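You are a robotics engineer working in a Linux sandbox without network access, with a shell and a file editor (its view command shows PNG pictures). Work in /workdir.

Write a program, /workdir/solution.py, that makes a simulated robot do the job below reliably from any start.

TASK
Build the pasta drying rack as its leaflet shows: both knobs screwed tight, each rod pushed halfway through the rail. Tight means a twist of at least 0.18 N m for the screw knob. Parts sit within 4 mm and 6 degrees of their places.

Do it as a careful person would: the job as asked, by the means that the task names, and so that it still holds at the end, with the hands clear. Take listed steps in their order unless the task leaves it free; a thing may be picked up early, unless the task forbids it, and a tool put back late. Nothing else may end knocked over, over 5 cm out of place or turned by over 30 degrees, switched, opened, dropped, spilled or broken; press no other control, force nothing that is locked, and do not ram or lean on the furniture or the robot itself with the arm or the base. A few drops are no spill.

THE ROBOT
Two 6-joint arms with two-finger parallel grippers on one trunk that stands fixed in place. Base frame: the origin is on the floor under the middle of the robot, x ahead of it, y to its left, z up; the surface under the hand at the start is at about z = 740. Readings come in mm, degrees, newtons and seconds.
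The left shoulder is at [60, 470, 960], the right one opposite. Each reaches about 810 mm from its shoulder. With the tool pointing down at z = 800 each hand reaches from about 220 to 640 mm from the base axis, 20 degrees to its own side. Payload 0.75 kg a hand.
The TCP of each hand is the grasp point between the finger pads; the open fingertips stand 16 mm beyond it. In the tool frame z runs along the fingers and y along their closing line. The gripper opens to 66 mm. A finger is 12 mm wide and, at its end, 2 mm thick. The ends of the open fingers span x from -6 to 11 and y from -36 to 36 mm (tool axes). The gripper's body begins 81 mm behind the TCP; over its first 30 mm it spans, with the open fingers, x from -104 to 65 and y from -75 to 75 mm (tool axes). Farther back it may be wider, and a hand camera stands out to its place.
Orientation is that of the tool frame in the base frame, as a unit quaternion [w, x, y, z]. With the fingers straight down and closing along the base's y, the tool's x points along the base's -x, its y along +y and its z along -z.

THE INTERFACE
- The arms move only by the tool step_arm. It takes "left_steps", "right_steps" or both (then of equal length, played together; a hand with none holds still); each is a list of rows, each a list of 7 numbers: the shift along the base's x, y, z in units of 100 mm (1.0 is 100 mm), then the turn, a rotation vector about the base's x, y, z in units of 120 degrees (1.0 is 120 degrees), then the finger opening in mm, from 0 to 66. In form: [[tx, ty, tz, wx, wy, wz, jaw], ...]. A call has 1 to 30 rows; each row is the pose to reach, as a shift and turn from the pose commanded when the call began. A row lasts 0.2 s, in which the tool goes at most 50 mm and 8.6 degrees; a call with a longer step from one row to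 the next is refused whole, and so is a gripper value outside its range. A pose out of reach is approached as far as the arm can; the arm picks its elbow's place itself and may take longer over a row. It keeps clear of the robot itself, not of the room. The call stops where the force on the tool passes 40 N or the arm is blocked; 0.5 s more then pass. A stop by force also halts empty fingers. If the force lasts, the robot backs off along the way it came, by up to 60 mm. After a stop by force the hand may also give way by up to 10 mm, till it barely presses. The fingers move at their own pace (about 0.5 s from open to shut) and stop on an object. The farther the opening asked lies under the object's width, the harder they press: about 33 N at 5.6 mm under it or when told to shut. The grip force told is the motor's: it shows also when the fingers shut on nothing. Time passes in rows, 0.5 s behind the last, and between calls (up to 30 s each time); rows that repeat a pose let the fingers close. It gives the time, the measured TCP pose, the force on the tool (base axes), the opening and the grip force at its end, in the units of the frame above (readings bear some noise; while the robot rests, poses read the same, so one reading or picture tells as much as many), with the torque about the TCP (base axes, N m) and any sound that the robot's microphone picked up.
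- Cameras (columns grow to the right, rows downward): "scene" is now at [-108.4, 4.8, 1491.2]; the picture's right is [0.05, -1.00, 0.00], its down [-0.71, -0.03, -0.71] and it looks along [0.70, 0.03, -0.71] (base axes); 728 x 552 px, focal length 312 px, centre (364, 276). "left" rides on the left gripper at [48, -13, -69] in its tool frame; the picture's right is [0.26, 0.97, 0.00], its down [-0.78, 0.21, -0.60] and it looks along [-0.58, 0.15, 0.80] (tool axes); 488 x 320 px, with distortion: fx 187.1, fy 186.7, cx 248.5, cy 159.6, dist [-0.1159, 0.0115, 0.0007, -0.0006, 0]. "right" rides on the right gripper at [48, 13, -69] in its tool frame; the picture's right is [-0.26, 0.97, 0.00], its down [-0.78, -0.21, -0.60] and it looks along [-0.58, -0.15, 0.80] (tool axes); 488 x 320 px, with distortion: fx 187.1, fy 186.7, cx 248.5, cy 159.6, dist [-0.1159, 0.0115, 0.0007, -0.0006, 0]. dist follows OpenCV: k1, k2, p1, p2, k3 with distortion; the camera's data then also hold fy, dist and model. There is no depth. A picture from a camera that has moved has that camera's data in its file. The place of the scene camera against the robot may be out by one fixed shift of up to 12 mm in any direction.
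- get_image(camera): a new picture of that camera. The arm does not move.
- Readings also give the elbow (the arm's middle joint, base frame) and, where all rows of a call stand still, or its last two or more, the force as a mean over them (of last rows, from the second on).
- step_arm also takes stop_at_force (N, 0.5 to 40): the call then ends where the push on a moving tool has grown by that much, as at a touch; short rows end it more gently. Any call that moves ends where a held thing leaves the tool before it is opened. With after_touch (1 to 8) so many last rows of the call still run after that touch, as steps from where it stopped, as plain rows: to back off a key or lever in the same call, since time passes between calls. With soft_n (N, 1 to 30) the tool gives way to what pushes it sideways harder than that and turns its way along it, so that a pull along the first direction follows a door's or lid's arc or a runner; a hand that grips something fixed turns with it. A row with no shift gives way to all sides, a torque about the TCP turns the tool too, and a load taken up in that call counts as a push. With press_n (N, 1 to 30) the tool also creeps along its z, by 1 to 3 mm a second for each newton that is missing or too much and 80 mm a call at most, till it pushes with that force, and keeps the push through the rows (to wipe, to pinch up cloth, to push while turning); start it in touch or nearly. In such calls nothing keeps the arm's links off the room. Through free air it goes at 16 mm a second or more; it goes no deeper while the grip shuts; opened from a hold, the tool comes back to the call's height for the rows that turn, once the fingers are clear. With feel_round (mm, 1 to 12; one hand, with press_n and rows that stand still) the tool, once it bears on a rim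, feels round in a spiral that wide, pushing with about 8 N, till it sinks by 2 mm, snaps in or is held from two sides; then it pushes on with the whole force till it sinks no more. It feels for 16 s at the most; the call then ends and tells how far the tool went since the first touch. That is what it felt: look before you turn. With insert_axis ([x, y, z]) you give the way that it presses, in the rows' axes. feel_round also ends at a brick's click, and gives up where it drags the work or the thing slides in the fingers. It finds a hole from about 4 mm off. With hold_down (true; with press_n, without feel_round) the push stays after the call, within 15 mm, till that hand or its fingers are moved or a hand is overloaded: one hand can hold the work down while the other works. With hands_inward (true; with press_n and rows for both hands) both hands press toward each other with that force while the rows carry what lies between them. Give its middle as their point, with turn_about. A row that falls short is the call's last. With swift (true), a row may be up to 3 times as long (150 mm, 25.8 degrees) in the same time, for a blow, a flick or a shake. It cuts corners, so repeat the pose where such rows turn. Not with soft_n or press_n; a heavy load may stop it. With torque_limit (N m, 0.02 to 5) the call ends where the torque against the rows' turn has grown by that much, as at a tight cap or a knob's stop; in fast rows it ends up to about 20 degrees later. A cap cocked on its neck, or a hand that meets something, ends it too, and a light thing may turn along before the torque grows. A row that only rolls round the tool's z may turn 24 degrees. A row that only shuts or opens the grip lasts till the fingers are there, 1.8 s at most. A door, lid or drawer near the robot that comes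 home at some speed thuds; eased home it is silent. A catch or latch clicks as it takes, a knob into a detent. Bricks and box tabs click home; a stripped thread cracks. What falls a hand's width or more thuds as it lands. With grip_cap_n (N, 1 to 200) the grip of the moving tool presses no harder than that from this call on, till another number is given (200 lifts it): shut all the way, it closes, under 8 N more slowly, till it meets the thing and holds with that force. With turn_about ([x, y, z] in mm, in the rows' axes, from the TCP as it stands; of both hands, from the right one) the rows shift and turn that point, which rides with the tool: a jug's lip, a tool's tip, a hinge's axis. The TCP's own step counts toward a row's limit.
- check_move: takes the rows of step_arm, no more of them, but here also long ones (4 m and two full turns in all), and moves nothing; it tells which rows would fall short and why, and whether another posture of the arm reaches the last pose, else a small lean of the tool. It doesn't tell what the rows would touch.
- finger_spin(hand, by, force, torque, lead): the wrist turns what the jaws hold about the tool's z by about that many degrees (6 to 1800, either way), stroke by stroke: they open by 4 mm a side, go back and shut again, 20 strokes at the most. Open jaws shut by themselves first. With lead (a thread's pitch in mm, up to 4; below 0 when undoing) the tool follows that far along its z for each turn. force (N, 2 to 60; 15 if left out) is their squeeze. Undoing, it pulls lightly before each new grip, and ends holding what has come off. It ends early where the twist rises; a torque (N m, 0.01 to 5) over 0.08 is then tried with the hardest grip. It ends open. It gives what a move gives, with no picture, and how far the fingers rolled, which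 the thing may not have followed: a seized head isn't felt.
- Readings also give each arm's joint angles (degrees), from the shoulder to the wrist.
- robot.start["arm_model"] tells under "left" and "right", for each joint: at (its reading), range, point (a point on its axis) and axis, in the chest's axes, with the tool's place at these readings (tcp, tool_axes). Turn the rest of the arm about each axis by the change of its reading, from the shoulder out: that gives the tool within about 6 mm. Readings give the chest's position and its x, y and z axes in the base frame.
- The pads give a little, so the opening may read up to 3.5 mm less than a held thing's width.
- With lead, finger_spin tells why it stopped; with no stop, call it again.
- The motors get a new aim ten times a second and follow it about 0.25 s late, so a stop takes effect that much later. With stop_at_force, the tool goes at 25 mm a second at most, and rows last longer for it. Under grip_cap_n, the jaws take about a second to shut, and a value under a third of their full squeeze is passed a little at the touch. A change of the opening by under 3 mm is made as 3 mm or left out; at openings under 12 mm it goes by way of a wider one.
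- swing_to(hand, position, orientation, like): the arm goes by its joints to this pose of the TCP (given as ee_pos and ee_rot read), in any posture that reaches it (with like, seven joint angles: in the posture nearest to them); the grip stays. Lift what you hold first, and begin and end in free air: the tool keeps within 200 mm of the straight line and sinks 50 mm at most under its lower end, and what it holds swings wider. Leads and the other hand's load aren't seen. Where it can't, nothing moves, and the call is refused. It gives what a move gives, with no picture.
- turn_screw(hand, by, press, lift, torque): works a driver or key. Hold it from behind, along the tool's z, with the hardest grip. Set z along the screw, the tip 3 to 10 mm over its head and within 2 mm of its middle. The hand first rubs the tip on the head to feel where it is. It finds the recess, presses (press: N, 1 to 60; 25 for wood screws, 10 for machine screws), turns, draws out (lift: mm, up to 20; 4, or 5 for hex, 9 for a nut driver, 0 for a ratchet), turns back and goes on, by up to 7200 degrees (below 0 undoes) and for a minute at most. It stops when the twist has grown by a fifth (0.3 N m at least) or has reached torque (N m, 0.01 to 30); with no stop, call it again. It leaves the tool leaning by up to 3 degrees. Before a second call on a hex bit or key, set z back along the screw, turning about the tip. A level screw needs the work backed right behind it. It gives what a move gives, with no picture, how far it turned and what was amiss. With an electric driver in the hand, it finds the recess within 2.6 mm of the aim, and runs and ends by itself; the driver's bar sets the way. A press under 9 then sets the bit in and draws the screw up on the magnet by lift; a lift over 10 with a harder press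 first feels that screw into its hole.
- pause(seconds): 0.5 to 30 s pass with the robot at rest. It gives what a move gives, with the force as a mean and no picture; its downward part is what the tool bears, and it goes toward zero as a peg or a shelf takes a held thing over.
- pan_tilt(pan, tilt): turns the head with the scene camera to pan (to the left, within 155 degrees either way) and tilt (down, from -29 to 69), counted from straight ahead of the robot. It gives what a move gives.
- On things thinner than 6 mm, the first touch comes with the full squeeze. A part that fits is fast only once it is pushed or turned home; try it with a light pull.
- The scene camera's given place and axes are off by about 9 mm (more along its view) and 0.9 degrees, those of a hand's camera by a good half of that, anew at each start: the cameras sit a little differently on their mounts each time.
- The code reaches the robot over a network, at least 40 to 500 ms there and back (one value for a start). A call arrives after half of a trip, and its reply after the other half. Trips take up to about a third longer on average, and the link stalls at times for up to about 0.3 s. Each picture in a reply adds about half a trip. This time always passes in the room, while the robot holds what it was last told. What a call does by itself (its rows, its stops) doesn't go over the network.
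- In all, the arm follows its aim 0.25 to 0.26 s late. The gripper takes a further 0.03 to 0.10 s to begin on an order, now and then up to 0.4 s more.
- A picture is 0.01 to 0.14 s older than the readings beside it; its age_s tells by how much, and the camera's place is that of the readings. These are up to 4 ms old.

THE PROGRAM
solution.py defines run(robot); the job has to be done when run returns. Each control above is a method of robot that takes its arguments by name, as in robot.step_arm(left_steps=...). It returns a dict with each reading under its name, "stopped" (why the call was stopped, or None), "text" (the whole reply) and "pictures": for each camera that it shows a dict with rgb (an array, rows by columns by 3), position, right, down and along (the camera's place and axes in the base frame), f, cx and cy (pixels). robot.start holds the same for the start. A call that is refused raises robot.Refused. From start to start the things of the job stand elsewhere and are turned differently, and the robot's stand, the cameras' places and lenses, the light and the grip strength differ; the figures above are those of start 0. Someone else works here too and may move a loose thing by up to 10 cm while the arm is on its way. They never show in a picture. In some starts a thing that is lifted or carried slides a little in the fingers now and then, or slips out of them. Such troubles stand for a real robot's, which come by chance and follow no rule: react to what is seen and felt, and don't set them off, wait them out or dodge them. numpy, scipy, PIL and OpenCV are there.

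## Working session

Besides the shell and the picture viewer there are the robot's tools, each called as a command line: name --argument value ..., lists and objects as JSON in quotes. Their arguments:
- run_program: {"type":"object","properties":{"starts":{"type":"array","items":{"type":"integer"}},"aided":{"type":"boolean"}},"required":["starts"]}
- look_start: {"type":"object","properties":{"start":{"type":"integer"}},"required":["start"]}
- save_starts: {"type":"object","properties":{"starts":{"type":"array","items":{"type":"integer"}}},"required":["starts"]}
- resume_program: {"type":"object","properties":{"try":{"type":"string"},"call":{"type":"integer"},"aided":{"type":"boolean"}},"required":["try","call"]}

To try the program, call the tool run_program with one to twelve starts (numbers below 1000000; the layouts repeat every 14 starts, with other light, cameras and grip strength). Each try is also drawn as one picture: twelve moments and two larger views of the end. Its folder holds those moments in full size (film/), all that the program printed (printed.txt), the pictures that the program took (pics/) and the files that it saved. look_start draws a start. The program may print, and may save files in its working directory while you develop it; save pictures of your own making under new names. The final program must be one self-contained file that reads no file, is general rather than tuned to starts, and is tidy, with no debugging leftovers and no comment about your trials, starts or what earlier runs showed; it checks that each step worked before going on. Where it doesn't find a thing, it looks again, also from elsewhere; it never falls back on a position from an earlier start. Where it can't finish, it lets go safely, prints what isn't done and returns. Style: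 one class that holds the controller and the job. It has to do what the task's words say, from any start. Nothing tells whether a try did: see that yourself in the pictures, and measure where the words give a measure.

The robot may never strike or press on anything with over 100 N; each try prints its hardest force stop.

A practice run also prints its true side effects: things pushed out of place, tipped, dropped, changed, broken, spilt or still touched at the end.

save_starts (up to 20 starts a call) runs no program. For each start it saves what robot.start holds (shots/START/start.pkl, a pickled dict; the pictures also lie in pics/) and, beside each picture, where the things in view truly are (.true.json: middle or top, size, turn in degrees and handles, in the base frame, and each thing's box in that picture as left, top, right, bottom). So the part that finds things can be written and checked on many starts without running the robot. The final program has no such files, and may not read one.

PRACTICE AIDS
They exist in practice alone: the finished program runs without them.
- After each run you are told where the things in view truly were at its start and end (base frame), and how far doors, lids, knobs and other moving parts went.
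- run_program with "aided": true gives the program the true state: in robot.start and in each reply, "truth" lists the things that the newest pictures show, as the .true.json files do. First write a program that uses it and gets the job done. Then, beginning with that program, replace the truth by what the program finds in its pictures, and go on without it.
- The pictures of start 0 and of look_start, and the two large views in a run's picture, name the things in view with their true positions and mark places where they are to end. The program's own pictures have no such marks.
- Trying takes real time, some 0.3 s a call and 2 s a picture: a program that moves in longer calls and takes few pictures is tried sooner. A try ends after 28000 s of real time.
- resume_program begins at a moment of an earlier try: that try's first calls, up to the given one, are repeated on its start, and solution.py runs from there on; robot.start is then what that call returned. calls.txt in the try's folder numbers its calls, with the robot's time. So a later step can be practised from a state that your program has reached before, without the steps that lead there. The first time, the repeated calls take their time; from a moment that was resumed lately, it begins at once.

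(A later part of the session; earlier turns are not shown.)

```bash
cd /workdir; cat src/a_geom.py
```

```text
"""Builds the pasta drying rack: posts, rail, knobs, then rods.

Lengths are in mm and angles in degrees. A pose is a 4x4 matrix, a twist a shift and a
rotation vector. One Kalman filter holds the arms' and cameras' errors and the pose of every
part; it is fed by fitting the parts' outlines to the edges in the pictures.
"""
from types import SimpleNamespace

import cv2
import numpy as np
from scipy.sparse.csgraph import dijkstra
from scipy.spatial.transform import Rotation

DEG = np.pi / 180
X, Y, Z = AXES = np.eye(3)
TABLE = 740.0
HANDS = ("left", "right")
SIDE = {"left": 1, "right": -1}
OTHER = {"left": "right", "right": "left"}
OPEN, PAD = 66.0, 9 * Z
PLATFORM = (np.array([[1, 0, 0, -110], [0, 1, 0, 0], [0, 0, 1, TABLE], [0, 0, 0, 1]]), np.array([290, 700, 95]))


class Setback(Exception):
    """A step did not work out and has to be tried afresh."""


def cheapest(plans):
    return min(filter(None, plans), key=lambda plan: plan.cost, default=None)


# ---------------------------------------------------------------- poses

def unit(v):
    return v / np.maximum(np.linalg.norm(v, axis=-1, keepdims=True), 1e-9)


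def pose(shift=(0, 0, 0), turn=(0, 0, 0)):
    """Pose(s) from a shift and a rotation vector."""
    shift, turn = np.broadcast_arrays(np.asarray(shift, float), np.asarray(turn, float))
    T = np.zeros(shift.shape[:-1] + (4, 4))
    R = Rotation.from_rotvec(turn.reshape(-1, 3) * DEG).as_matrix()
    T[..., :3, :3] = R.reshape(shift.shape + (3,))
    T[..., :3, 3] = shift
    T[..., 3, 3] = 1
    return T


def about(axis, angle):
    """Turn(s) about one axis."""
    return pose(turn=np.multiply.outer(angle, axis))


def turns(axis, n):
    return about(axis, np.arange(n) * 360 / n)


def twist(T):
    return np.r_[T[:3, 3], Rotation.from_matrix(T[:3, :3]).as_rotvec() / DEG]


def nudge(d):
    return pose(d[..., :3], d[..., 3:])


def inv(T):
    return np.linalg.inv(T)


def carry(T, points):
    """Points (n, 3) moved by pose(s) T."""
    return points @ np.swapaxes(T[..., :3, :3], -1, -2) + T[..., None, :3, 3]


def adjoint(T):
    """Maps a twist in the frame T to the same twist in the outer frame."""
    R = T[:3, :3]
    return np.block([[R, np.cross(T[:3, 3], R.T).T * DEG], [np.zeros((3, 3)), R]])


def gap(A, B):
    """Distance and angle between two poses."""
    d = twist(inv(A) @ B)
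    return np.linalg.norm(d[:3]), np.linalg.norm(d[3:])


# ---------------------------------------------------------------- the arm

SHOULDER = {h: np.array([60.0, 470.0 * SIDE[h], 960.0]) for h in HANDS}
UPPER_ARM, FOREARM, WRIST = np.array([59.55, 0, 300]), 300.0, 199.7
JOINT_RANGE = np.array([[-170, 170], [-95, 67], [18, 165], [-170, 170], [10, 113], [-170, 170]])
HOME = np.array([10.0, -20, 90, 0, 90, 0])
JOINT_AXIS = (2, 1, 1, 0, 1, 0)

# Standard deviations: joint offsets and their give under gravity, what these leave unexplained,
# the noise of a camera's pose, and the error of an outline.
JOINT_ERRORS = [1.2, 1.2, 1.2, 3, 3, 3, 0.01, 0.6, 0.5, 0.4, 0.4, 0.01]
SAG = np.array([0, 1.6, 0.6, 0.2, 0.2, 0])
FRICTION = np.array([0.17, 0.3, 0.15, 0.15, 0.2, 0.3])
LOAD_FRICTION = np.array([0, 0.9, 0.35, 0.1, 0.1, 0])
STIFFNESS = np.array([2.0, 3.0, 3.0, 0.5, 1.0, 0.5])
WOBBLE = [0.4, 0.4, 0.4, 0.1, 0.1, 0.1]
SHOT = [0.15, 0.15, 0.15, 0.06, 0.06, 0.06]
MODEL_ERROR = [0.15, 0.15, 0.15, 0.06, 0.06, 0.06]


def joint_signs(hand):
    s = -SIDE[hand]
    return np.array([s, 1, 1, s, 1, s])


def links(hand, q):
    """Frames behind each of the six joints, and the tool's, for joint angles q (..., 6)."""
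    angles = (q - [0, 0, 90, 0, 0, 0]) * joint_signs(hand)
    offsets = (SHOULDER[hand], 0 * X, UPPER_ARM, 0 * X, FOREARM * X, 0 * X)
    frames, T = [], np.eye(4)
    for j, offset in enumerate(offsets):
        T = T @ pose(offset, np.multiply.outer(angles[..., j], AXES[JOINT_AXIS[j]]))
        frames.append(T)
    return np.stack(frames + [T @ pose(WRIST * X, 90 * Y)], -3)


def tool_pose(hand, q):
    return links(hand, q)[..., 6, :, :]


def joint_twists(hand, F):
    """The twist that a degree of each joint makes, for the frames F."""
    return np.transpose([adjoint(F[j])[:, 3 + JOINT_AXIS[j]] for j in range(6)]) * joint_signs(hand)


def joint_angles(hand, T):
    """Joint angles for tool pose(s) T, elbow up and wrist bent down; NaN out of reach."""
    w = T[..., :3, 3] - WRIST * T[..., :3, 2] - SHOULDER[hand]
    d, a = np.linalg.norm(w, axis=-1), np.linalg.norm(UPPER_ARM)
    crank = np.arctan2(UPPER_ARM[0], UPPER_ARM[2])
    with np.errstate(invalid="ignore"):
        lift = np.arcsin(w[..., 2] / d) + np.arccos((a * a + d * d - FOREARM**2) / (2 * a * d))
        bend = np.arccos((a * a + FOREARM**2 - d * d) / (2 * a * FOREARM))
    arm = np.stack([np.arctan2(w[..., 1], w[..., 0]), np.pi / 2 - lift - crank,
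                    np.pi - bend + crank], -1) / DEG
    known = np.nan_to_num(arm)
    M = inv(about(Z, known[..., 0]) @ about(Y, known[..., 1] + known[..., 2] - 90))
    M = M @ T @ about(Y, -90)
    wrist = np.stack([np.arctan2(M[..., 1, 0], -M[..., 2, 0]),
                      np.arccos(np.clip(M[..., 0, 0], -1, 1)),
                      np.arctan2(M[..., 0, 1], M[..., 0, 2])], -1) / DEG
    return np.concatenate([arm, wrist], -1) * joint_signs(hand)


def loads(hand, q):
    """Gravity's torque on each joint, in parts of its largest."""
    F = links(hand, q)
    masses = [(1, UPPER_ARM * 0.7, 0.8), (2, 150 * X, 0.7), (6, -110 * Z, 1.0)]
    torque = np.zeros(np.shape(q))
    for link, centre, kg in masses:
        at = carry(F[..., link, :, :], centre[None])[..., 0, :]
        for j in range(min(link, 5) + 1):
            lever = np.cross(at - F[..., j, :3, 3], -Z)
            torque[..., j] += kg * (lever * F[..., j, :3, JOINT_AXIS[j]]).sum(-1)
    return torque * joint_signs(hand) / [1, 1100, 500, 90, 90, 90]


def chain(a, b, ra, rb, n):
    """A row of balls (x, y, z, radius)."""
    return np.linspace([*a, ra], [*b, rb], n)


def hand_balls(hand, opening):
    """Balls that cover the gripper, in the tool frame."""
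    finger = np.vstack([chain((2.5 + 2.5 * s, 2, 13), (2.5 + 17 * s, 16, -53), 4.5, 12.5, 11) for s in (-1, 1)]
                       + [chain((-8, 19, -65), (8, 19, -65), 14.5, 14.5, 2)])
    finger[:, 1] += opening / 2
    body = [(-80, 0, -103, 28), (-48, 0, -112, 26), (-5, 50, -100, 30), (-5, -50, -100, 30),
            (0, 0, -110, 36), (0, 0, -150, 38), (0, 0, -195, 40), (48, -13 * SIDE[hand], -92, 20)]
    return np.vstack([finger, finger * [1, -1, 1, 1], body])


# ---------------------------------------------------------------- the parts

WOOD, SLATE, BROWN, STEEL, HOLE, BARE = range(6)
SOCKET_X, SOCKET_FLOOR, COLLAR_TOP = 130.0, 18.0, 40.0
POST_HEIGHT, STUD_TOP = 150.0, 185.0
RAIL_HEIGHT, HOLE_PITCH = 24.0, 32.0
KNOB_SEAT, THREAD, STROKE, TIGHT = POST_HEIGHT + RAIL_HEIGHT, 6.0, 300.0, 0.27
ROD_HALF, LIGHT_GRIP = 110.0, 5.0
BENCH, BENCH_SKEW, TRAIL = 360 + 25j, -10.0, 140.0


def outline(centre, tangent, face1, face2, radius, material, flat=False):
    """Rows that describe points on a rounded edge between two faces, or on a flat marking."""
    columns = np.broadcast_arrays(centre, tangent, face1, face2, np.array([radius, material, flat]))
    return np.hstack(columns).astype(float)


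def box_outline(centre, half, radius, material):
    rows = []
    for a in range(3):
        length = half[a] - radius - 1.5
        along = np.linspace(-length, length, int(np.clip(length / 1.5, 7, 40)))[:, None] * AXES[a]
        for s, t in ((1, 1), (1, -1), (-1, 1), (-1, -1)):
            n1, n2 = s * AXES[a - 1], t * AXES[a - 2]
            corner = centre + (n1 + n2) * (np.array(half) - radius)
            rows.append(outline(corner + along, AXES[a], n1, n2, radius, material))
    return np.vstack(rows)


def circle(axis, n):
    """Radial and tangent directions round an axis."""
    radial = turns(axis, n)[:, :3, :3] @ np.roll(axis, 1)
    return radial, np.cross(axis, radial)


def cylinder_outline(axis, low, high, radius, rounding, material, n):
    along = np.linspace(low + rounding + 1, high - rounding - 1, int(np.clip((high - low) / 3, 3, 40)))
    rows = [outline(along[:, None] * axis, axis, 0 * X, 0 * X, radius, material)]
    radial, tangent = circle(axis, n)
    for end, s in ((low, -1), (high, 1)):
        rim = (end - s * rounding) * axis + (radius - rounding) * radial
        rows.append(outline(rim, tangent, s * axis, radial, rounding, material))
    return np.vstack(rows)


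def hole_outline(centre, normal, radius, n):
    radial, tangent = circle(normal, n)
    return outline(centre + radius * radial, tangent, normal, -radial, 0, HOLE, True)


def collar_outline(x):
    along = np.linspace(-13, 13, 9)[:, None]
    return np.vstack([outline([x, 0, 39.8] + 17.6 * n + along * np.cross(Z, n), np.cross(Z, n),
                              Z, n, 0, STEEL, True) for n in (X, Y, -X, -Y)])


def lattice(xs, ys, zs):
    return np.stack(np.meshgrid(xs, ys, zs), -1).reshape(-1, 3).astype(float)


def hold(width, opening, frames, point, tilts, pad=PAD):
    """Tool poses that pinch at a point of each frame, closing along its y, tilted from its -z."""
    tools = pose(point) @ about(Y, 180.0 - np.array(tilts)) @ pose(-pad)
    return SimpleNamespace(width=width, opening=opening, grips=(frames[:, None] @ tools).reshape(-1, 4, 4))


# For each kind of part: how many there are, boxes that hold it, balls that cover it, points inside
# it, the ways it can lie on the table (the first is the usual one), the ways it is put down, the
# ways to hold it, and its outline.
SHAPES = {
    "base": SimpleNamespace(
        count=1, material=SLATE, inset=1,
        boxes=[((0, 0, 10), (155, 55, 8))] + [((s * SOCKET_X, 0, 29), (17.8, 17.8, 11)) for s in (-1, 1)],
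        balls=np.zeros((0, 4)),
        inside=lattice(np.linspace(-149, 149, 9), (-49, -32, 32, 49), [9]),
        lies=[pose()],
        holds=[hold(35, 56, turns(Z, 4), 33 * Z, range(0, 71, 10))],
        outline=np.vstack([box_outline(10 * Z, (155, 55, 8), 2.5, SLATE),
                           collar_outline(SOCKET_X), collar_outline(-SOCKET_X)])),
    "rod": SimpleNamespace(
        count=7, material=WOOD, inset=2.5,
        boxes=[((0, 0, 0), (ROD_HALF, 6, 6))],
        balls=chain(-104 * X, 104 * X, 7, 7, 17),
        inside=lattice(np.linspace(-107, 107, 15), (-1.5, 1.5), [1]),
        lies=[pose(18 * Z), pose(6 * Z), pose(22 * Z)],
        stands=[pose(6 * Z)], axis=0 * X,
        holds=[hold(12, 22, turns(Z, 2)[k:k + 1], (-45, 0, -2), range(5, 36, 5)) for k in (0, 1)]
        + [hold(12, 22, turns(Z, 2), (0, 0, -2), range(-45, 46, 15))],
        outline=cylinder_outline(X, -ROD_HALF, ROD_HALF, 6, 1.5, WOOD, 16)),
    "rail": SimpleNamespace(
        count=1, material=WOOD, inset=1,
        boxes=[((0, 0, 0), (148, 13, 12))],
        balls=chain(-137 * X, 137 * X, 16, 16, 15),
        inside=lattice(np.linspace(-143, 143, 9), (-7, 7), (-5, 7)),
        lies=[pose(12 * Z), pose(13 * Z, 90 * X)],
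        stands=[pose(12 * Z)], axis=0 * X,
        holds=[hold(25, 46, np.concatenate(turns(X, 4)[:, None] @ turns(Z, 2)), (-15, 0, 2), range(-30, 51, 10))],
        outline=np.vstack([box_outline(0 * Z, (148, 13, 12), 0.3, WOOD)]
                          + [hole_outline(s * SOCKET_X * X + 12 * n, n, 3.5, 8) for s in (-1, 1) for n in (Z, -Z)]
                          + [hole_outline(k * HOLE_PITCH * X + 12 * n, n, 6.2, 12) for k in range(-3, 4) for n in (Y, -Y)])),
    "post": SimpleNamespace(
        count=2, material=WOOD, inset=1,
        boxes=[((0, 0, 75), (13, 13, 75)), ((0, 0, 167.5), (3, 3, 17.5))],
        balls=chain(14 * Z, 172 * Z, 17, 16, 9),
        inside=lattice((-7, 7), (-7, 7), np.linspace(6, 144, 8)),
        lies=[pose(), pose((-75, 0, 13), 90 * Y)],
        stands=[pose()], axis=0 * X,
        holds=[hold(26, 50, turns(Z, 4), 126 * Z, range(-30, 61, 10)),
               hold(6, 36, turns(Z, 36), 170 * Z, range(30, 76, 5))],
        outline=box_outline(75 * Z, (13, 13, 75), 1.2, WOOD)),
    "knob": SimpleNamespace(
        count=2, material=BROWN, inset=4.5,
        boxes=[((0, 0, 22), (16, 16, 6)), ((0, 0, 8), (10, 10, 8))],
        balls=np.array([[0, 0, 16, 18.0]]),
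        inside=np.vstack([12 * circle(Z, 12)[0] + 22 * Z, 5 * circle(Z, 6)[0] + 10 * Z, [25 * Z]]),
        lies=[pose(), pose(28 * Z, 180 * X), pose((-15, 0, 9.5), 70 * Y)],
        stands=[pose(), pose((-15, 0, 9.5), 70 * Y)], axis=Z,
        holds=[hold(32, 52, turns(Z, 24), 22 * Z, tilts, 4 * Z) for tilts in (range(0, 61, 15), range(120, 151, 15))],
        outline=np.vstack([cylinder_outline(Z, 16, 28, 15.4, 2.5, BROWN, 36),
                           cylinder_outline(Z, 0, 17, 10, 1.3, BROWN, 24)])),
}


# ---------------------------------------------------------------- pictures

def camera_pose(picture):
    R = np.transpose([picture["right"], picture["down"], picture["along"]])
    return pose(picture["position"], Rotation.from_matrix(R).as_rotvec() / DEG)


def project(lens, points):
    """Pixels of points in the camera's frame."""
    xy = points[..., :2] / np.maximum(points[..., 2:], 1.0)
    r2 = np.minimum((xy**2).sum(-1, keepdims=True), 9)
    k1, k2, p1, p2, k3 = lens.dist
    p = np.array([p2, p1])
    xy = xy * (1 + r2 * (k1 + r2 * (k2 + r2 * k3)) + 2 * (xy @ p)[..., None]) + r2 * p
    return xy * lens.focal + lens.centre


def in_picture(lens, points, border=4):
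    uv = project(lens, points)
    inside = ((uv > border) & (uv < lens.size - 1 - border)).all(-1)
    return inside & (points[..., 2] > 15) & (points[..., 2] > 0.4 * np.linalg.norm(points, axis=-1))


def looks_like(material, colour):
    """Whether white-balanced colours can belong to a material."""
    r, g, b = np.moveaxis(colour, -1, 0)
    light = (r + g + b) / 3
    yellow, red = (g - b) / (3 * light + 0.1), (r - g) / (3 * light + 0.1)
    if material == WOOD:
        return (yellow > 0.11 - 0.075 * light) & (red > 0.035) & (r > 0.15)
    if material == BROWN:
        return (red > 0.03) & (red < yellow + 0.1) & (yellow < 0.12 - 0.09 * light) & (light < 0.75)
    if material == BARE:
        return (np.abs(red) < 0.025) & (np.abs(yellow) < 0.035) & (light > 0.6)
    return (np.abs(red + 0.01) < 0.06) & (np.abs(yellow) < 0.08) & (light < 0.5)


def sample(image, uv):
    return cv2.remap(image, uv.astype(np.float32), None, cv2.INTER_CUBIC, borderMode=cv2.BORDER_REPLICATE)


def edge_candidates(image, uv, normal, material, reach):
    """Up to four edges of the right kind along each outward normal, in pixels from uv."""
    s = np.arange(-reach - 3, reach + 3.01, 0.5)
    line = uv[:, None] + s[:, None] * normal[:, None]
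    profile = sum(sample(image, line + k * normal[:, None, ::-1] * [-1, 1]) for k in (-1, 0, 1)) / 3
    step, inner, outer = profile[:, 6:-2] - profile[:, 2:-6], profile[:, :-8], profile[:, 8:]
    rise, strength = step.mean(-1), np.linalg.norm(step, axis=-1)
    wood_in, wood_out = looks_like(WOOD, inner), looks_like(WOOD, outer) & (outer[..., 0] > 0.5 * inner[..., 0])
    warm_in, warm_out = ((c[..., 0] - c[..., 2]) / (c.sum(-1) + 0.1) for c in (inner, outer))
    fits = np.choose(material[:, None], [
        (wood_in | (warm_in > 0.06) & (warm_out < 0.035)) & ~wood_out,
        looks_like(SLATE, inner) & ~wood_out & (rise > 0.12),
        ((warm_in > 0.03) | (inner.mean(-1) < 0.15)) & (rise > 0.05 + 0.15 * inner.mean(-1)),
        ~wood_in & looks_like(SLATE, outer) & (rise < -0.08),
        wood_in & (rise < -0.25 * inner.mean(-1))])
    a, b, c = strength[:, :-2], strength[:, 1:-1], strength[:, 2:]
    peak = (b > a) & (b >= c) & (b > 0.1) & fits[:, 1:-1]
    found = np.where(peak, s[5:-5] + 0.25 * (a - c) / np.minimum(a - 2 * b + c, -1e-6), 1e3)
    nearest = np.argsort(np.abs(found), axis=1)[:, :4]
    return np.take_along_axis(found, nearest, 1), np.take_along_axis(np.sign(rise[:, 1:-1]), nearest, 1)


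def rays(lens):
    """Directions, in the camera's frame, of every second pixel."""
    uv = lattice(*(np.arange(0, n, 2) + 0.5 for n in lens.size), [0])[:, :2]
    xy = (uv - lens.centre) / lens.focal
    for _ in range(25):
        xy += (uv - project(lens, np.c_[xy, np.ones(len(xy))] * 10)) / lens.focal
    return unit(np.c_[xy, np.ones(len(xy))])


def hidden(points, eye, boxes, balls):
    """Which lines of sight from points (..., 3) to the eye meet a box or a ball."""
    ray = eye - points
    length = np.linalg.norm(ray, axis=-1, keepdims=True)
    ray = ray / length
    along = ray @ balls[:, :3].T - (ray * points).sum(-1, keepdims=True)
    away = (balls[:, :3]**2).sum(-1) - 2 * points @ balls[:, :3].T + (points**2).sum(-1, keepdims=True)
    along_ray = np.clip(along, 0, length - 12)
    blocked = (away - along_ray * (2 * along - along_ray) < balls[:, 3]**2).any(-1)
    for T, half in boxes:
        start, d = (points - T[:3, 3]) @ T[:3, :3], ray @ T[:3, :3] + 1e-9
        enter = ((-np.sign(d) * half - start) / d).max(-1)
        leave = ((np.sign(d) * half - start) / d).min(-1)
        blocked |= (leave > np.maximum(enter, 0.5)) & (enter < length[..., 0])
    return blocked
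```

```bash
cd /workdir; cat src/b_see.py
```

```text
class PastaRack:
    """The controller and the job."""

    def __init__(self, robot):
        self.robot = robot
        self.rng = np.random.default_rng(0)
        self.nodes, self.P = {}, np.zeros((0, 0))
        self.lens, self.white, self.fixtures = {}, {}, {"platform": PLATFORM}
        self.aim, self.jaw = {}, {hand: OPEN for hand in HANDS}
        self.heading = {hand: np.ones(6, int) for hand in HANDS}
        self.trim = {hand: np.zeros((2, 6)) for hand in HANDS}
        self.seats, self.tight, self.suspects, self.bench, self.unrest = {}, set(), set(), pose(), 0
        self.q, self.opening, self.errors, self.visited = {}, {}, {}, {hand: [HOME] for hand in HANDS}
        for hand in HANDS:
            self.add(hand + " stand", None, pose(SHOULDER[hand]), [5, 5, 5, 0.3, 0.3, 0.01])
            self.add(hand, hand + " stand", pose(), WOBBLE)
            self.errors[hand] = self.add(hand + " joints", None, None, JOINT_ERRORS)
            self.errors[hand].value = np.zeros(12)
        self.read(robot.start)
        for hand in HANDS:
            self.mount(hand, robot.start["pictures"][hand])

    # ------------------------------------------------------------ the filter

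    def add(self, name, parent, T, sigma, kind=None):
        """Enters a frame into the filter, or enters it anew, with fresh uncertainty."""
        if name in self.nodes:
            slot = self.nodes[name].slot
        else:
            slot = slice(len(self.P), len(self.P) + len(sigma))
            self.P = np.pad(self.P, (0, len(sigma)))
        self.P[slot], self.P[:, slot] = 0, 0
        self.P[slot, slot] = np.diag(np.square(sigma)) if np.ndim(sigma) == 1 else sigma
        self.nodes[name] = SimpleNamespace(parent=parent, T=T, slot=slot, kind=kind)
        return self.nodes[name]

    def mount(self, camera, picture):
        T = camera_pose(picture)
        self.lens[camera] = SimpleNamespace(
            focal=np.array([picture["f"], picture.get("fy", picture["f"])]),
            centre=np.array([picture["cx"], picture["cy"]]) - 0.5,
            dist=picture.get("dist", np.zeros(5)), size=np.array(picture["rgb"].shape[1::-1]),
            noise=1 if camera in HANDS else 3)
        if camera in HANDS:
            self.lens[camera].mount = inv(tool_pose(camera, self.q[camera])) @ T
            self.add(camera + " camera", camera, self.lens[camera].mount, [4, 4, 9, 0.5, 0.5, 0.5])
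        else:
            self.add(camera + " camera", None, T, [8, 8, 16, 0.8, 0.8, 0.8])

    def read(self, reply):
        self.reply = reply
        for hand in HANDS:
            w, *xyz = reply[hand + "_ee_rot"]
            told = pose(reply[hand + "_ee_pos"], Rotation.from_quat([*xyz, w]).as_rotvec() / DEG)
            self.locate(hand, np.delete(np.array(reply[hand + "_joint angles"], float), 2), 0.035, told)
            self.opening[hand] = reply[hand + "_gripper_width"]

    def locate(self, hand, q, sigma, told):
        """Takes in joint angles of some accuracy, refined by the tool's pose as it is told."""
        F = links(hand, q)
        weight = np.array([10, 10, 10, 15, 15, 15])
        J = adjoint(inv(F[6])) @ joint_twists(hand, F) * weight[:, None]
        q = q + np.linalg.solve(J.T @ J + np.eye(6) / sigma**2, J.T @ (twist(inv(F[6]) @ told) * weight))
        node, keep = self.nodes[hand], np.exp(-np.linalg.norm(q - self.q.get(hand, q)) / 80)
        node.T = nudge(keep * twist(node.T))
        self.P[node.slot] *= keep
        self.P[:, node.slot] *= keep
        self.P[node.slot, node.slot] += (1 - keep**2) * np.diag(np.square(WOBBLE))
        self.q[hand] = q

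    def true_angles(self, hand, q):
        offset, give = self.errors[hand].value.reshape(2, 6)
        return q + offset + give * loads(hand, q)

    def true_links(self, hand, q):
        stand = self.nodes[hand + " stand"].T @ pose(-SHOULDER[hand])
        F = stand @ links(hand, self.true_angles(hand, q))
        F[..., 6, :, :] = F[..., 6, :, :] @ self.nodes[hand].T
        return F

    def where(self, name):
        if name is None:
            return np.eye(4)
        if name in HANDS:
            return self.true_links(name, self.q[name])[6]
        return self.where(self.nodes[name].parent) @ self.nodes[name].T

    def sensitivity(self, name):
        """How a frame moves, as a twist in the base frame, with each entry of the state."""
        if name is None:
            return np.zeros((6, len(self.P)))
        node = self.nodes[name]
        G = self.sensitivity(node.parent)
        G[:, node.slot] += adjoint(self.where(name))
        if name in HANDS:
            J = joint_twists(name, self.true_links(name, self.q[name]))
            G[:, self.errors[name].slot] = np.hstack([J, J * loads(name, self.q[name])])
        return G

    def relative(self, name, viewer):
        """A frame's pose in another one, and how that pose moves with the state."""
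        T = self.where(name)
        G = adjoint(inv(T)) @ (self.sensitivity(name) - self.sensitivity(viewer))
        return inv(self.where(viewer)) @ T, G

    def doubt(self, name, viewer):
        G = self.relative(name, viewer)[1]
        return G @ self.P @ G.T

    def fuse(self, name, viewer, measured, information, gradient):
        """Iterated Kalman update with a measurement of one frame's pose in another."""
        total = np.zeros(len(self.P))
        for _ in range(3):
            T, G = self.relative(name, viewer)
            gain = self.P @ G.T @ inv(np.eye(6) + information @ G @ self.P @ G.T)
            step = gain @ (gradient + information @ (G @ total - twist(inv(measured) @ T))) - total
            total += step
            for node in self.nodes.values():
                if node.T is None:
                    node.value += step[node.slot]
                else:
                    node.T = node.T @ nudge(step[node.slot])
        self.P -= gain @ information @ G @ self.P
        self.P = (self.P + self.P.T) / 2

    # ------------------------------------------------------------ seeing

    def parts(self, kind=None):
        return [n for n, node in self.nodes.items() if node.kind and kind in (None, node.kind)]

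    def loose(self, kind=None):
        return [n for n in self.parts(kind) if self.nodes[n].parent is None]

    def mounted(self, kind=None):
        return [n for n in self.parts(kind) if self.nodes[n].parent not in (None, *HANDS)]

    def boxes(self, names, grow=0.0):
        return [(T @ pose(centre), np.add(half, grow)) for n in names for T in [self.where(n)]
                for centre, half in SHAPES[self.nodes[n].kind].boxes]

    def balls(self, hand, q=None, opening=None, load=None):
        """Balls that cover an arm at joint angles q, and those of its load (in the tool frame)."""
        F = self.true_links(hand, self.q[hand] if q is None else q)
        tool = hand_balls(hand, self.opening[hand] if opening is None else opening)
        groups = [(1, np.vstack([chain(0 * X, 300 * Z, 50, 35, 6), [*UPPER_ARM, 50]])), (2, chain(0 * X, 250 * X, 50, 42, 6)),
                  (6, tool if load is None else np.vstack([tool, load]))]
        centres = np.concatenate([carry(F[..., k, :, :], b[:, :3]) for k, b in groups], -2)
        radii = np.concatenate([b[:, 3] for _, b in groups])
        return np.concatenate([centres, np.broadcast_to(radii[:, None], centres[..., :1].shape)], -1)

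    def photo(self, camera):
        """A picture, white-balanced on the bare table."""
        picture = self.robot.get_image(camera=camera)["pictures"][camera]
        if camera in HANDS:
            self.locate(camera, self.q[camera], 0.3, camera_pose(picture) @ inv(self.lens[camera].mount))
        elif camera not in self.lens:
            self.mount(camera, picture)
        self.add("shot", camera + " camera", pose(), SHOT)
        view = SimpleNamespace(lens=self.lens[camera])
        self.refresh(view)
        table = lattice(np.arange(240, 760, 15), np.arange(-400, 500, 15), [TABLE])
        table = carry(inv(view.T), table[~hidden(table, view.T[:3, 3], self.boxes(self.parts(), 10), view.balls)])
        u, v = project(view.lens, table[in_picture(view.lens, table)]).astype(int).T
        if len(u) > 60 or camera not in self.white:
            colours = picture["rgb"][v, u].astype(np.float32)
            self.white[camera] = np.median(colours[colours.sum(1) >= np.median(colours.sum(1))], 0)
        view.image = picture["rgb"] / self.white[camera]
        return view

    def refresh(self, view):
        """Notes where the camera, the arms and the base are for the newest picture."""
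        view.T, view.balls = self.where("shot"), np.vstack([self.balls(h) for h in HANDS])
        view.base = self.where("base 1") if "base 1" in self.parts() else None

    def align(self, views):
        """Shifts earlier pictures by what has been learnt about the base's place since."""
        for view in views:
            if view.base is not None:
                shift = self.where("base 1") @ inv(view.base)
                view.T, view.base, view.balls[:, :3] = shift @ view.T, shift @ view.base, carry(shift, view.balls[:, :3])

    def surroundings(self, but=None):
        """The boxes of the parts, and of the wooden ones, against which wood shows no edge."""
        names = [n for n in self.parts() if n != but]
        return self.boxes(names, 1.5), self.boxes([n for n in names if SHAPES[self.nodes[n].kind].material == WOOD], 0.5)

    def contour(self, view, kind, T, surroundings):
        """The visible outline of a part at pose T, and how its pixels move outward with that pose."""
        shape, seen_from = SHAPES[kind], inv(view.T) @ T
        rows = np.vstack([shape.outline, shape.outline[shape.outline[:, 14] == 0]])
        centre, tangent, face1, face2 = rows[:, :12].reshape(-1, 4, 3).transpose(1, 0, 2)
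        sight = unit(inv(seen_from)[:3, 3] - centre)
        out = unit(np.cross(tangent, sight))
        out[len(shape.outline):] *= -1
        flat = rows[:, 14] == 1
        out[flat] = face2[flat]
        keep = np.minimum((out * face1).sum(1), (out * face2).sum(1)) >= 0
        facing = np.array([(sight * face1).sum(1), (sight * face2).sum(1)])
        keep &= (np.abs(facing).max(0) > 0.1) | ~face1.any(1)
        # Seen at a grazing angle, the slate mirrors the table.
        keep &= (facing.max(0) > 0.25) | (rows[:, 13] != SLATE)
        keep[flat] = facing[0, flat] > 0.25
        points = centre + rows[:, 12:13] * out
        keep &= in_picture(view.lens, carry(seen_from, points))
        own = [(T @ pose(c), np.subtract(half, shape.inset)) for c, half in shape.boxes]
        eye, spots, (solid, wooden) = view.T[:3, 3], carry(T, points[keep]), surroundings
        backed = hidden(spots, 11 * spots - 10 * eye, wooden, view.balls[:0]) & (rows[keep, 13] <= SLATE)
        keep[keep] = ~hidden(spots, eye, solid + own, view.balls) & ~backed
        points, tangent, out = points[keep], tangent[keep], out[keep]
        uv, ahead, beside = (project(view.lens, carry(seen_from, points + d))
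                             for d in (0, 0.1 * tangent, 0.1 * out))
        normal = unit((ahead - uv)[:, ::-1] * [1, -1])
        normal *= np.sign((normal * (beside - uv)).sum(1))[:, None]
        weight = np.minimum(1, 10 * np.linalg.norm(ahead - uv, axis=1))
        moved = project(view.lens, carry(seen_from @ nudge(0.01 * np.eye(6)), points))
        return uv, normal, rows[keep, 13].astype(int), weight, ((moved - uv) * normal).sum(-1).T / 0.01

    @staticmethod
    def temper(view, information, count):
        """A factor that allows for the likeness of neighbouring points' errors, and for the outline's."""
        return inv((1 + count / 50) * view.lens.noise**2 * np.eye(6) + information @ np.diag(np.square(MODEL_ERROR)))

    def fit(self, view, kind, start, doubt, surroundings, x=np.zeros(6), limit=30):
        """Fits a part's outline to a picture, given a pose with this covariance and a first guess."""
        prior, reach, spread = inv(doubt + 1e-6 * np.eye(6)), None, 0
        for _ in range(6):
            T = start @ nudge(x)
            uv, normal, material, weight, J = self.contour(view, kind, T, surroundings)
            if len(uv) < 8:
                return SimpleNamespace(T=start, shown=0, matched=0, share=0, wrong=0, score=0, spread=spread, shift=0)
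            first = reach is None
            if first:
                spread = np.sqrt(((J @ doubt) * J).sum(1).max())
                reach = np.clip(3 * spread, 3, limit)
            found, polarity = edge_candidates(view.image, uv, normal, material, int(reach))
            d = np.zeros(8)
            if first:
                guesses = self.rng.multivariate_normal(np.zeros(6), doubt, int(50 * reach), method="eigh")
                guesses *= min(1, reach / spread / 2.5)
                guesses[0] = 0
                miss = np.abs((guesses @ J.T)[..., None] - found).min(-1)
                score = np.exp(-miss**2 / (0.03 * reach**2 + 1)) @ weight
                d[:6] = guesses[(score - 0.1 * ((guesses @ prior) * guesses).sum(1)).argmax()]
            for k in range(7):
                pick = np.abs(found - (J @ d[:6])[:, None]).argmin(1)[:, None]
                K = np.c_[J, np.ones(len(J)), np.take_along_axis(polarity, pick, 1)]
                offset = np.take_along_axis(found, pick, 1)[:, 0]
                miss = offset - K @ d
                w = np.clip(1 - (miss / max(1.3, 0.45 * reach * 0.8**k))**2, 0, 1)**2 * weight / 0.4**2
                A, b = K.T @ (w[:, None] * K) + np.diag([0] * 6 + [16, 10]), K.T @ (w * offset)
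                d = np.linalg.solve(A + np.pad(prior, (0, 2)), b - np.r_[prior @ x, 0, 0])
            x = x + d[:6]
            if reach <= 3 and not first:
                break
            reach = max(3, reach / 2.5)
        good = np.abs(offset - K @ d) < 1
        across = (J @ d[:6])[:, None, None] + np.array([[-2.0], [2.0]])
        inner, outer = sample(view.image, uv[:, None] + across * normal[:, None]).transpose(1, 0, 2)
        wrong = (~good & (material == SHAPES[kind].material) & ~looks_like(SHAPES[kind].material, inner)
                 & (np.linalg.norm(inner - outer, axis=1) < 0.3 * outer.mean(1)) & (inner.mean(1) > 0.3))
        # The edges' brightness bias is eliminated.
        bias = A[:6, 6:] @ inv(A[6:, 6:])
        A, b = A[:6, :6] - bias @ A[6:, :6], b[:6] - bias @ b[6:]
        temper = self.temper(view, A, good.sum())
        shown = max((good | (material == SHAPES[kind].material)).sum(), 1)
        return SimpleNamespace(T=start @ nudge(x), about=T, information=temper @ A, gradient=temper @ b,
                               shown=shown, matched=good.sum(), share=good.sum() / shown, wrong=wrong.sum() / shown,
                               score=good.sum() - wrong.sum() - 0.5 * x @ prior @ x, spread=spread, shift=np.abs(J @ x).max(),
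                               surprise=np.sqrt(x @ prior @ x), uv=uv, good=good, miss=offset - K @ d, bad=wrong, material=material)

    def track(self, view, names, play):
        """Updates the filter with these parts' outlines in the newest picture.

        For some parts, play holds the covariance of a shift that they may have made, along with
        all that is mounted on them.
        """
        results, shifts = {}, np.zeros_like(self.P)
        for name, covariance in play.items():
            shifts[self.nodes[name].slot, self.nodes[name].slot] = covariance
        for name in names:
            G = self.relative(name, "shot")[1]
            still, doubt = G @ self.P @ G.T, G @ (self.P + shifts) @ G.T
            given = (view, self.nodes[name].kind, self.where(name), doubt, self.surroundings(name))
            fit = self.fit(*given)
            for guess in self.rng.multivariate_normal(np.zeros(6), doubt, int(min(2 * fit.spread, 30)), method="eigh"):
                if fit.share < 0.8 or fit.wrong > 0.04:
                    fit = max(fit, self.fit(*given, guess, 12), key=lambda f: f.score)
            fit.seen = (fit.matched >= 10 + fit.shift / 2 and fit.share > min(0.35 + 0.03 * fit.shift, 0.65)
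                        and fit.wrong < 0.12 and fit.surprise < 7)
            if fit.seen:
                pull = fit.gradient + fit.information @ twist(inv(self.where(name)) @ fit.about)
                stayed, moved = (pull @ S @ np.linalg.solve(M, pull) - np.linalg.slogdet(M)[1]
                                 for S in (still, doubt) for M in [np.eye(6) + fit.information @ S])
                fit.moved = moved > stayed + 3
                if fit.moved:
                    made = shifts * G.any(0)
                    self.P, shifts = self.P + made, shifts - made
                self.fuse(name, "shot", inv(view.T) @ fit.about, fit.information, fit.gradient)
                self.refresh(view)
            results[name] = fit
        return results

    def look(self, camera, names=None, play={}):
        view = self.photo(camera)
        if self.mounted():
            slides = {n: np.diag([9, 0.04, 0.04, 0, 0.2, 0.2]) for n in self.mounted("rod")}
            play = {"base 1": self.resting(self.where("base 1"), 2, spin=1), **slides, **play}
        view.fits = self.track(view, self.parts() if names is None else names, play)
        return view

    def evidence(self, view, material, known):
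        """For each pixel, how much it speaks for a part of this material that isn't known yet."""
        eye = view.T[:3, 3]
        far = eye + 2000 * rays(view.lens) @ view.T[:3, :3].T

        def covered(boxes, balls):
            mask = np.concatenate([hidden(chunk, eye, boxes, balls) for chunk in np.array_split(far, 20)])
            mask = mask.reshape(view.lens.size[::-1] // 2).astype(np.uint8)
            return cv2.resize(mask, tuple(view.lens.size), interpolation=cv2.INTER_NEAREST) > 0

        alike = [n for n in known if SHAPES[self.nodes[n].kind].material != SLATE]
        dark = [] if material == WOOD else [box for n, box in self.fixtures.items() if n.startswith(("platform", "rest"))]
        value = np.where(looks_like(BARE, view.image), -1.5, -0.3)
        value[covered(self.boxes(known, 2), view.balls[:0])] = 0
        value[looks_like(material, view.image)] = 1
        value[covered(self.boxes(alike, 3) + dark, view.balls)] = 0
        return cv2.GaussianBlur(value, (0, 0), 0.7)

    def search(self, kind, views, count, lies):
        """Poses of up to so many parts of a kind that these pictures show and the filter lacks."""
        shape, known = SHAPES[kind], self.parts()
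        maps = [self.evidence(view, shape.material, known) for view in views]

        def support(points):
            total = 0
            for view, value in zip(views, maps):
                local = carry(inv(view.T), points.reshape(-1, 3))
                uv = np.clip(project(view.lens, local).round().astype(int), 0, view.lens.size - 1)
                total = total + value[uv[:, 1], uv[:, 0]] * in_picture(view.lens, local, 0)
            return total.reshape(points.shape[:-1])

        guesses = []
        for lie in lies:
            spots = lattice(np.arange(190, 820, 3), np.arange(-600, 700, 3), [TABLE])
            spots = spots[np.argsort(-support(spots + carry(lie, shape.inside).mean(0)))[:2500]]
            x = np.c_[np.repeat(spots, 12, 0), self.rng.uniform(-180, 180, 12 * len(spots))]
            for spread in (3, 2, 1, 1):
                T = pose(x[:, :3], x[:, 3:] * Z) @ lie
                score = support(carry(T, shape.inside)).mean(1)
                cell = np.round(np.c_[x[:, :2] / 12, x[:, 3] % 180 / 20])
                order = np.argsort(-score)
                best = order[np.sort(np.unique(cell[order], axis=0, return_index=True)[1])[:300]]
                x = np.vstack([x[best], np.repeat(x[best], 20, 0)
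                               + spread * self.rng.normal(size=(20 * len(best), 4)) * [1, 1, 0, 1.5]])
            guesses += [(score[k], T[k]) for k in best if score[k] > 0.3]

        def overlap(A, B, within):
            a, b = carry(A, shape.inside), carry(B, shape.inside)
            return (np.linalg.norm(a[:, None] - b, axis=-1).min(1) < within).mean()

        tried, fitted, sure, around = [], [], [], self.surroundings()
        for _, T in sorted(guesses, key=lambda g: -g[0]):
            if any(overlap(T, other, 8) > 0.4 for other in tried) or any(overlap(T, other, 12) for other in sure):
                continue
            if len(tried) == 6 + 3 * count or len(sure) == count:
                break
            tried.append(T)
            for view in views + views:
                fit = self.fit(view, kind, T, self.resting(T, 2.5), around)
                T = fit.T if fit.share > 0.45 else T
            fits = [self.fit(view, kind, T, self.resting(T, 2.5), around) for view in views]
            share, wrong = self.tally(fits)
            if share > 0.7 and wrong < 0.06:
                fitted.append((sum(1.5 * f.matched - 0.5 * f.shown for f in fits), T))
                sure += [T] * int(share > 0.8 and wrong < 0.02)
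        found = []
        for _, T in sorted(fitted, key=lambda g: -g[0]):
            if len(found) < count and not any(overlap(T, other, 12) for other in found):
                found.append(T)
        return found

    @staticmethod
    def tally(fits):
        """The share of an outline that the best two pictures bear out, and the share that all of them gainsay."""
        best = sorted(fits, key=lambda f: f.matched / (f.shown + 15))[-2:]
        return (sum(f.matched for f in best) / (sum(f.shown for f in best) + 10),
                sum(f.wrong * f.shown for f in fits) / (sum(f.shown for f in fits) + 1))

    @staticmethod
    def resting(T, sigma, level=0.05, spin=None):
        """Covariance, in its own frame, of a part that lies on the table at about this pose."""
        turn = np.kron(np.eye(2), T[:3, :3].T)
        return turn @ np.diag(np.square([sigma, sigma, level, level, level, spin or sigma])) @ turn.T
```

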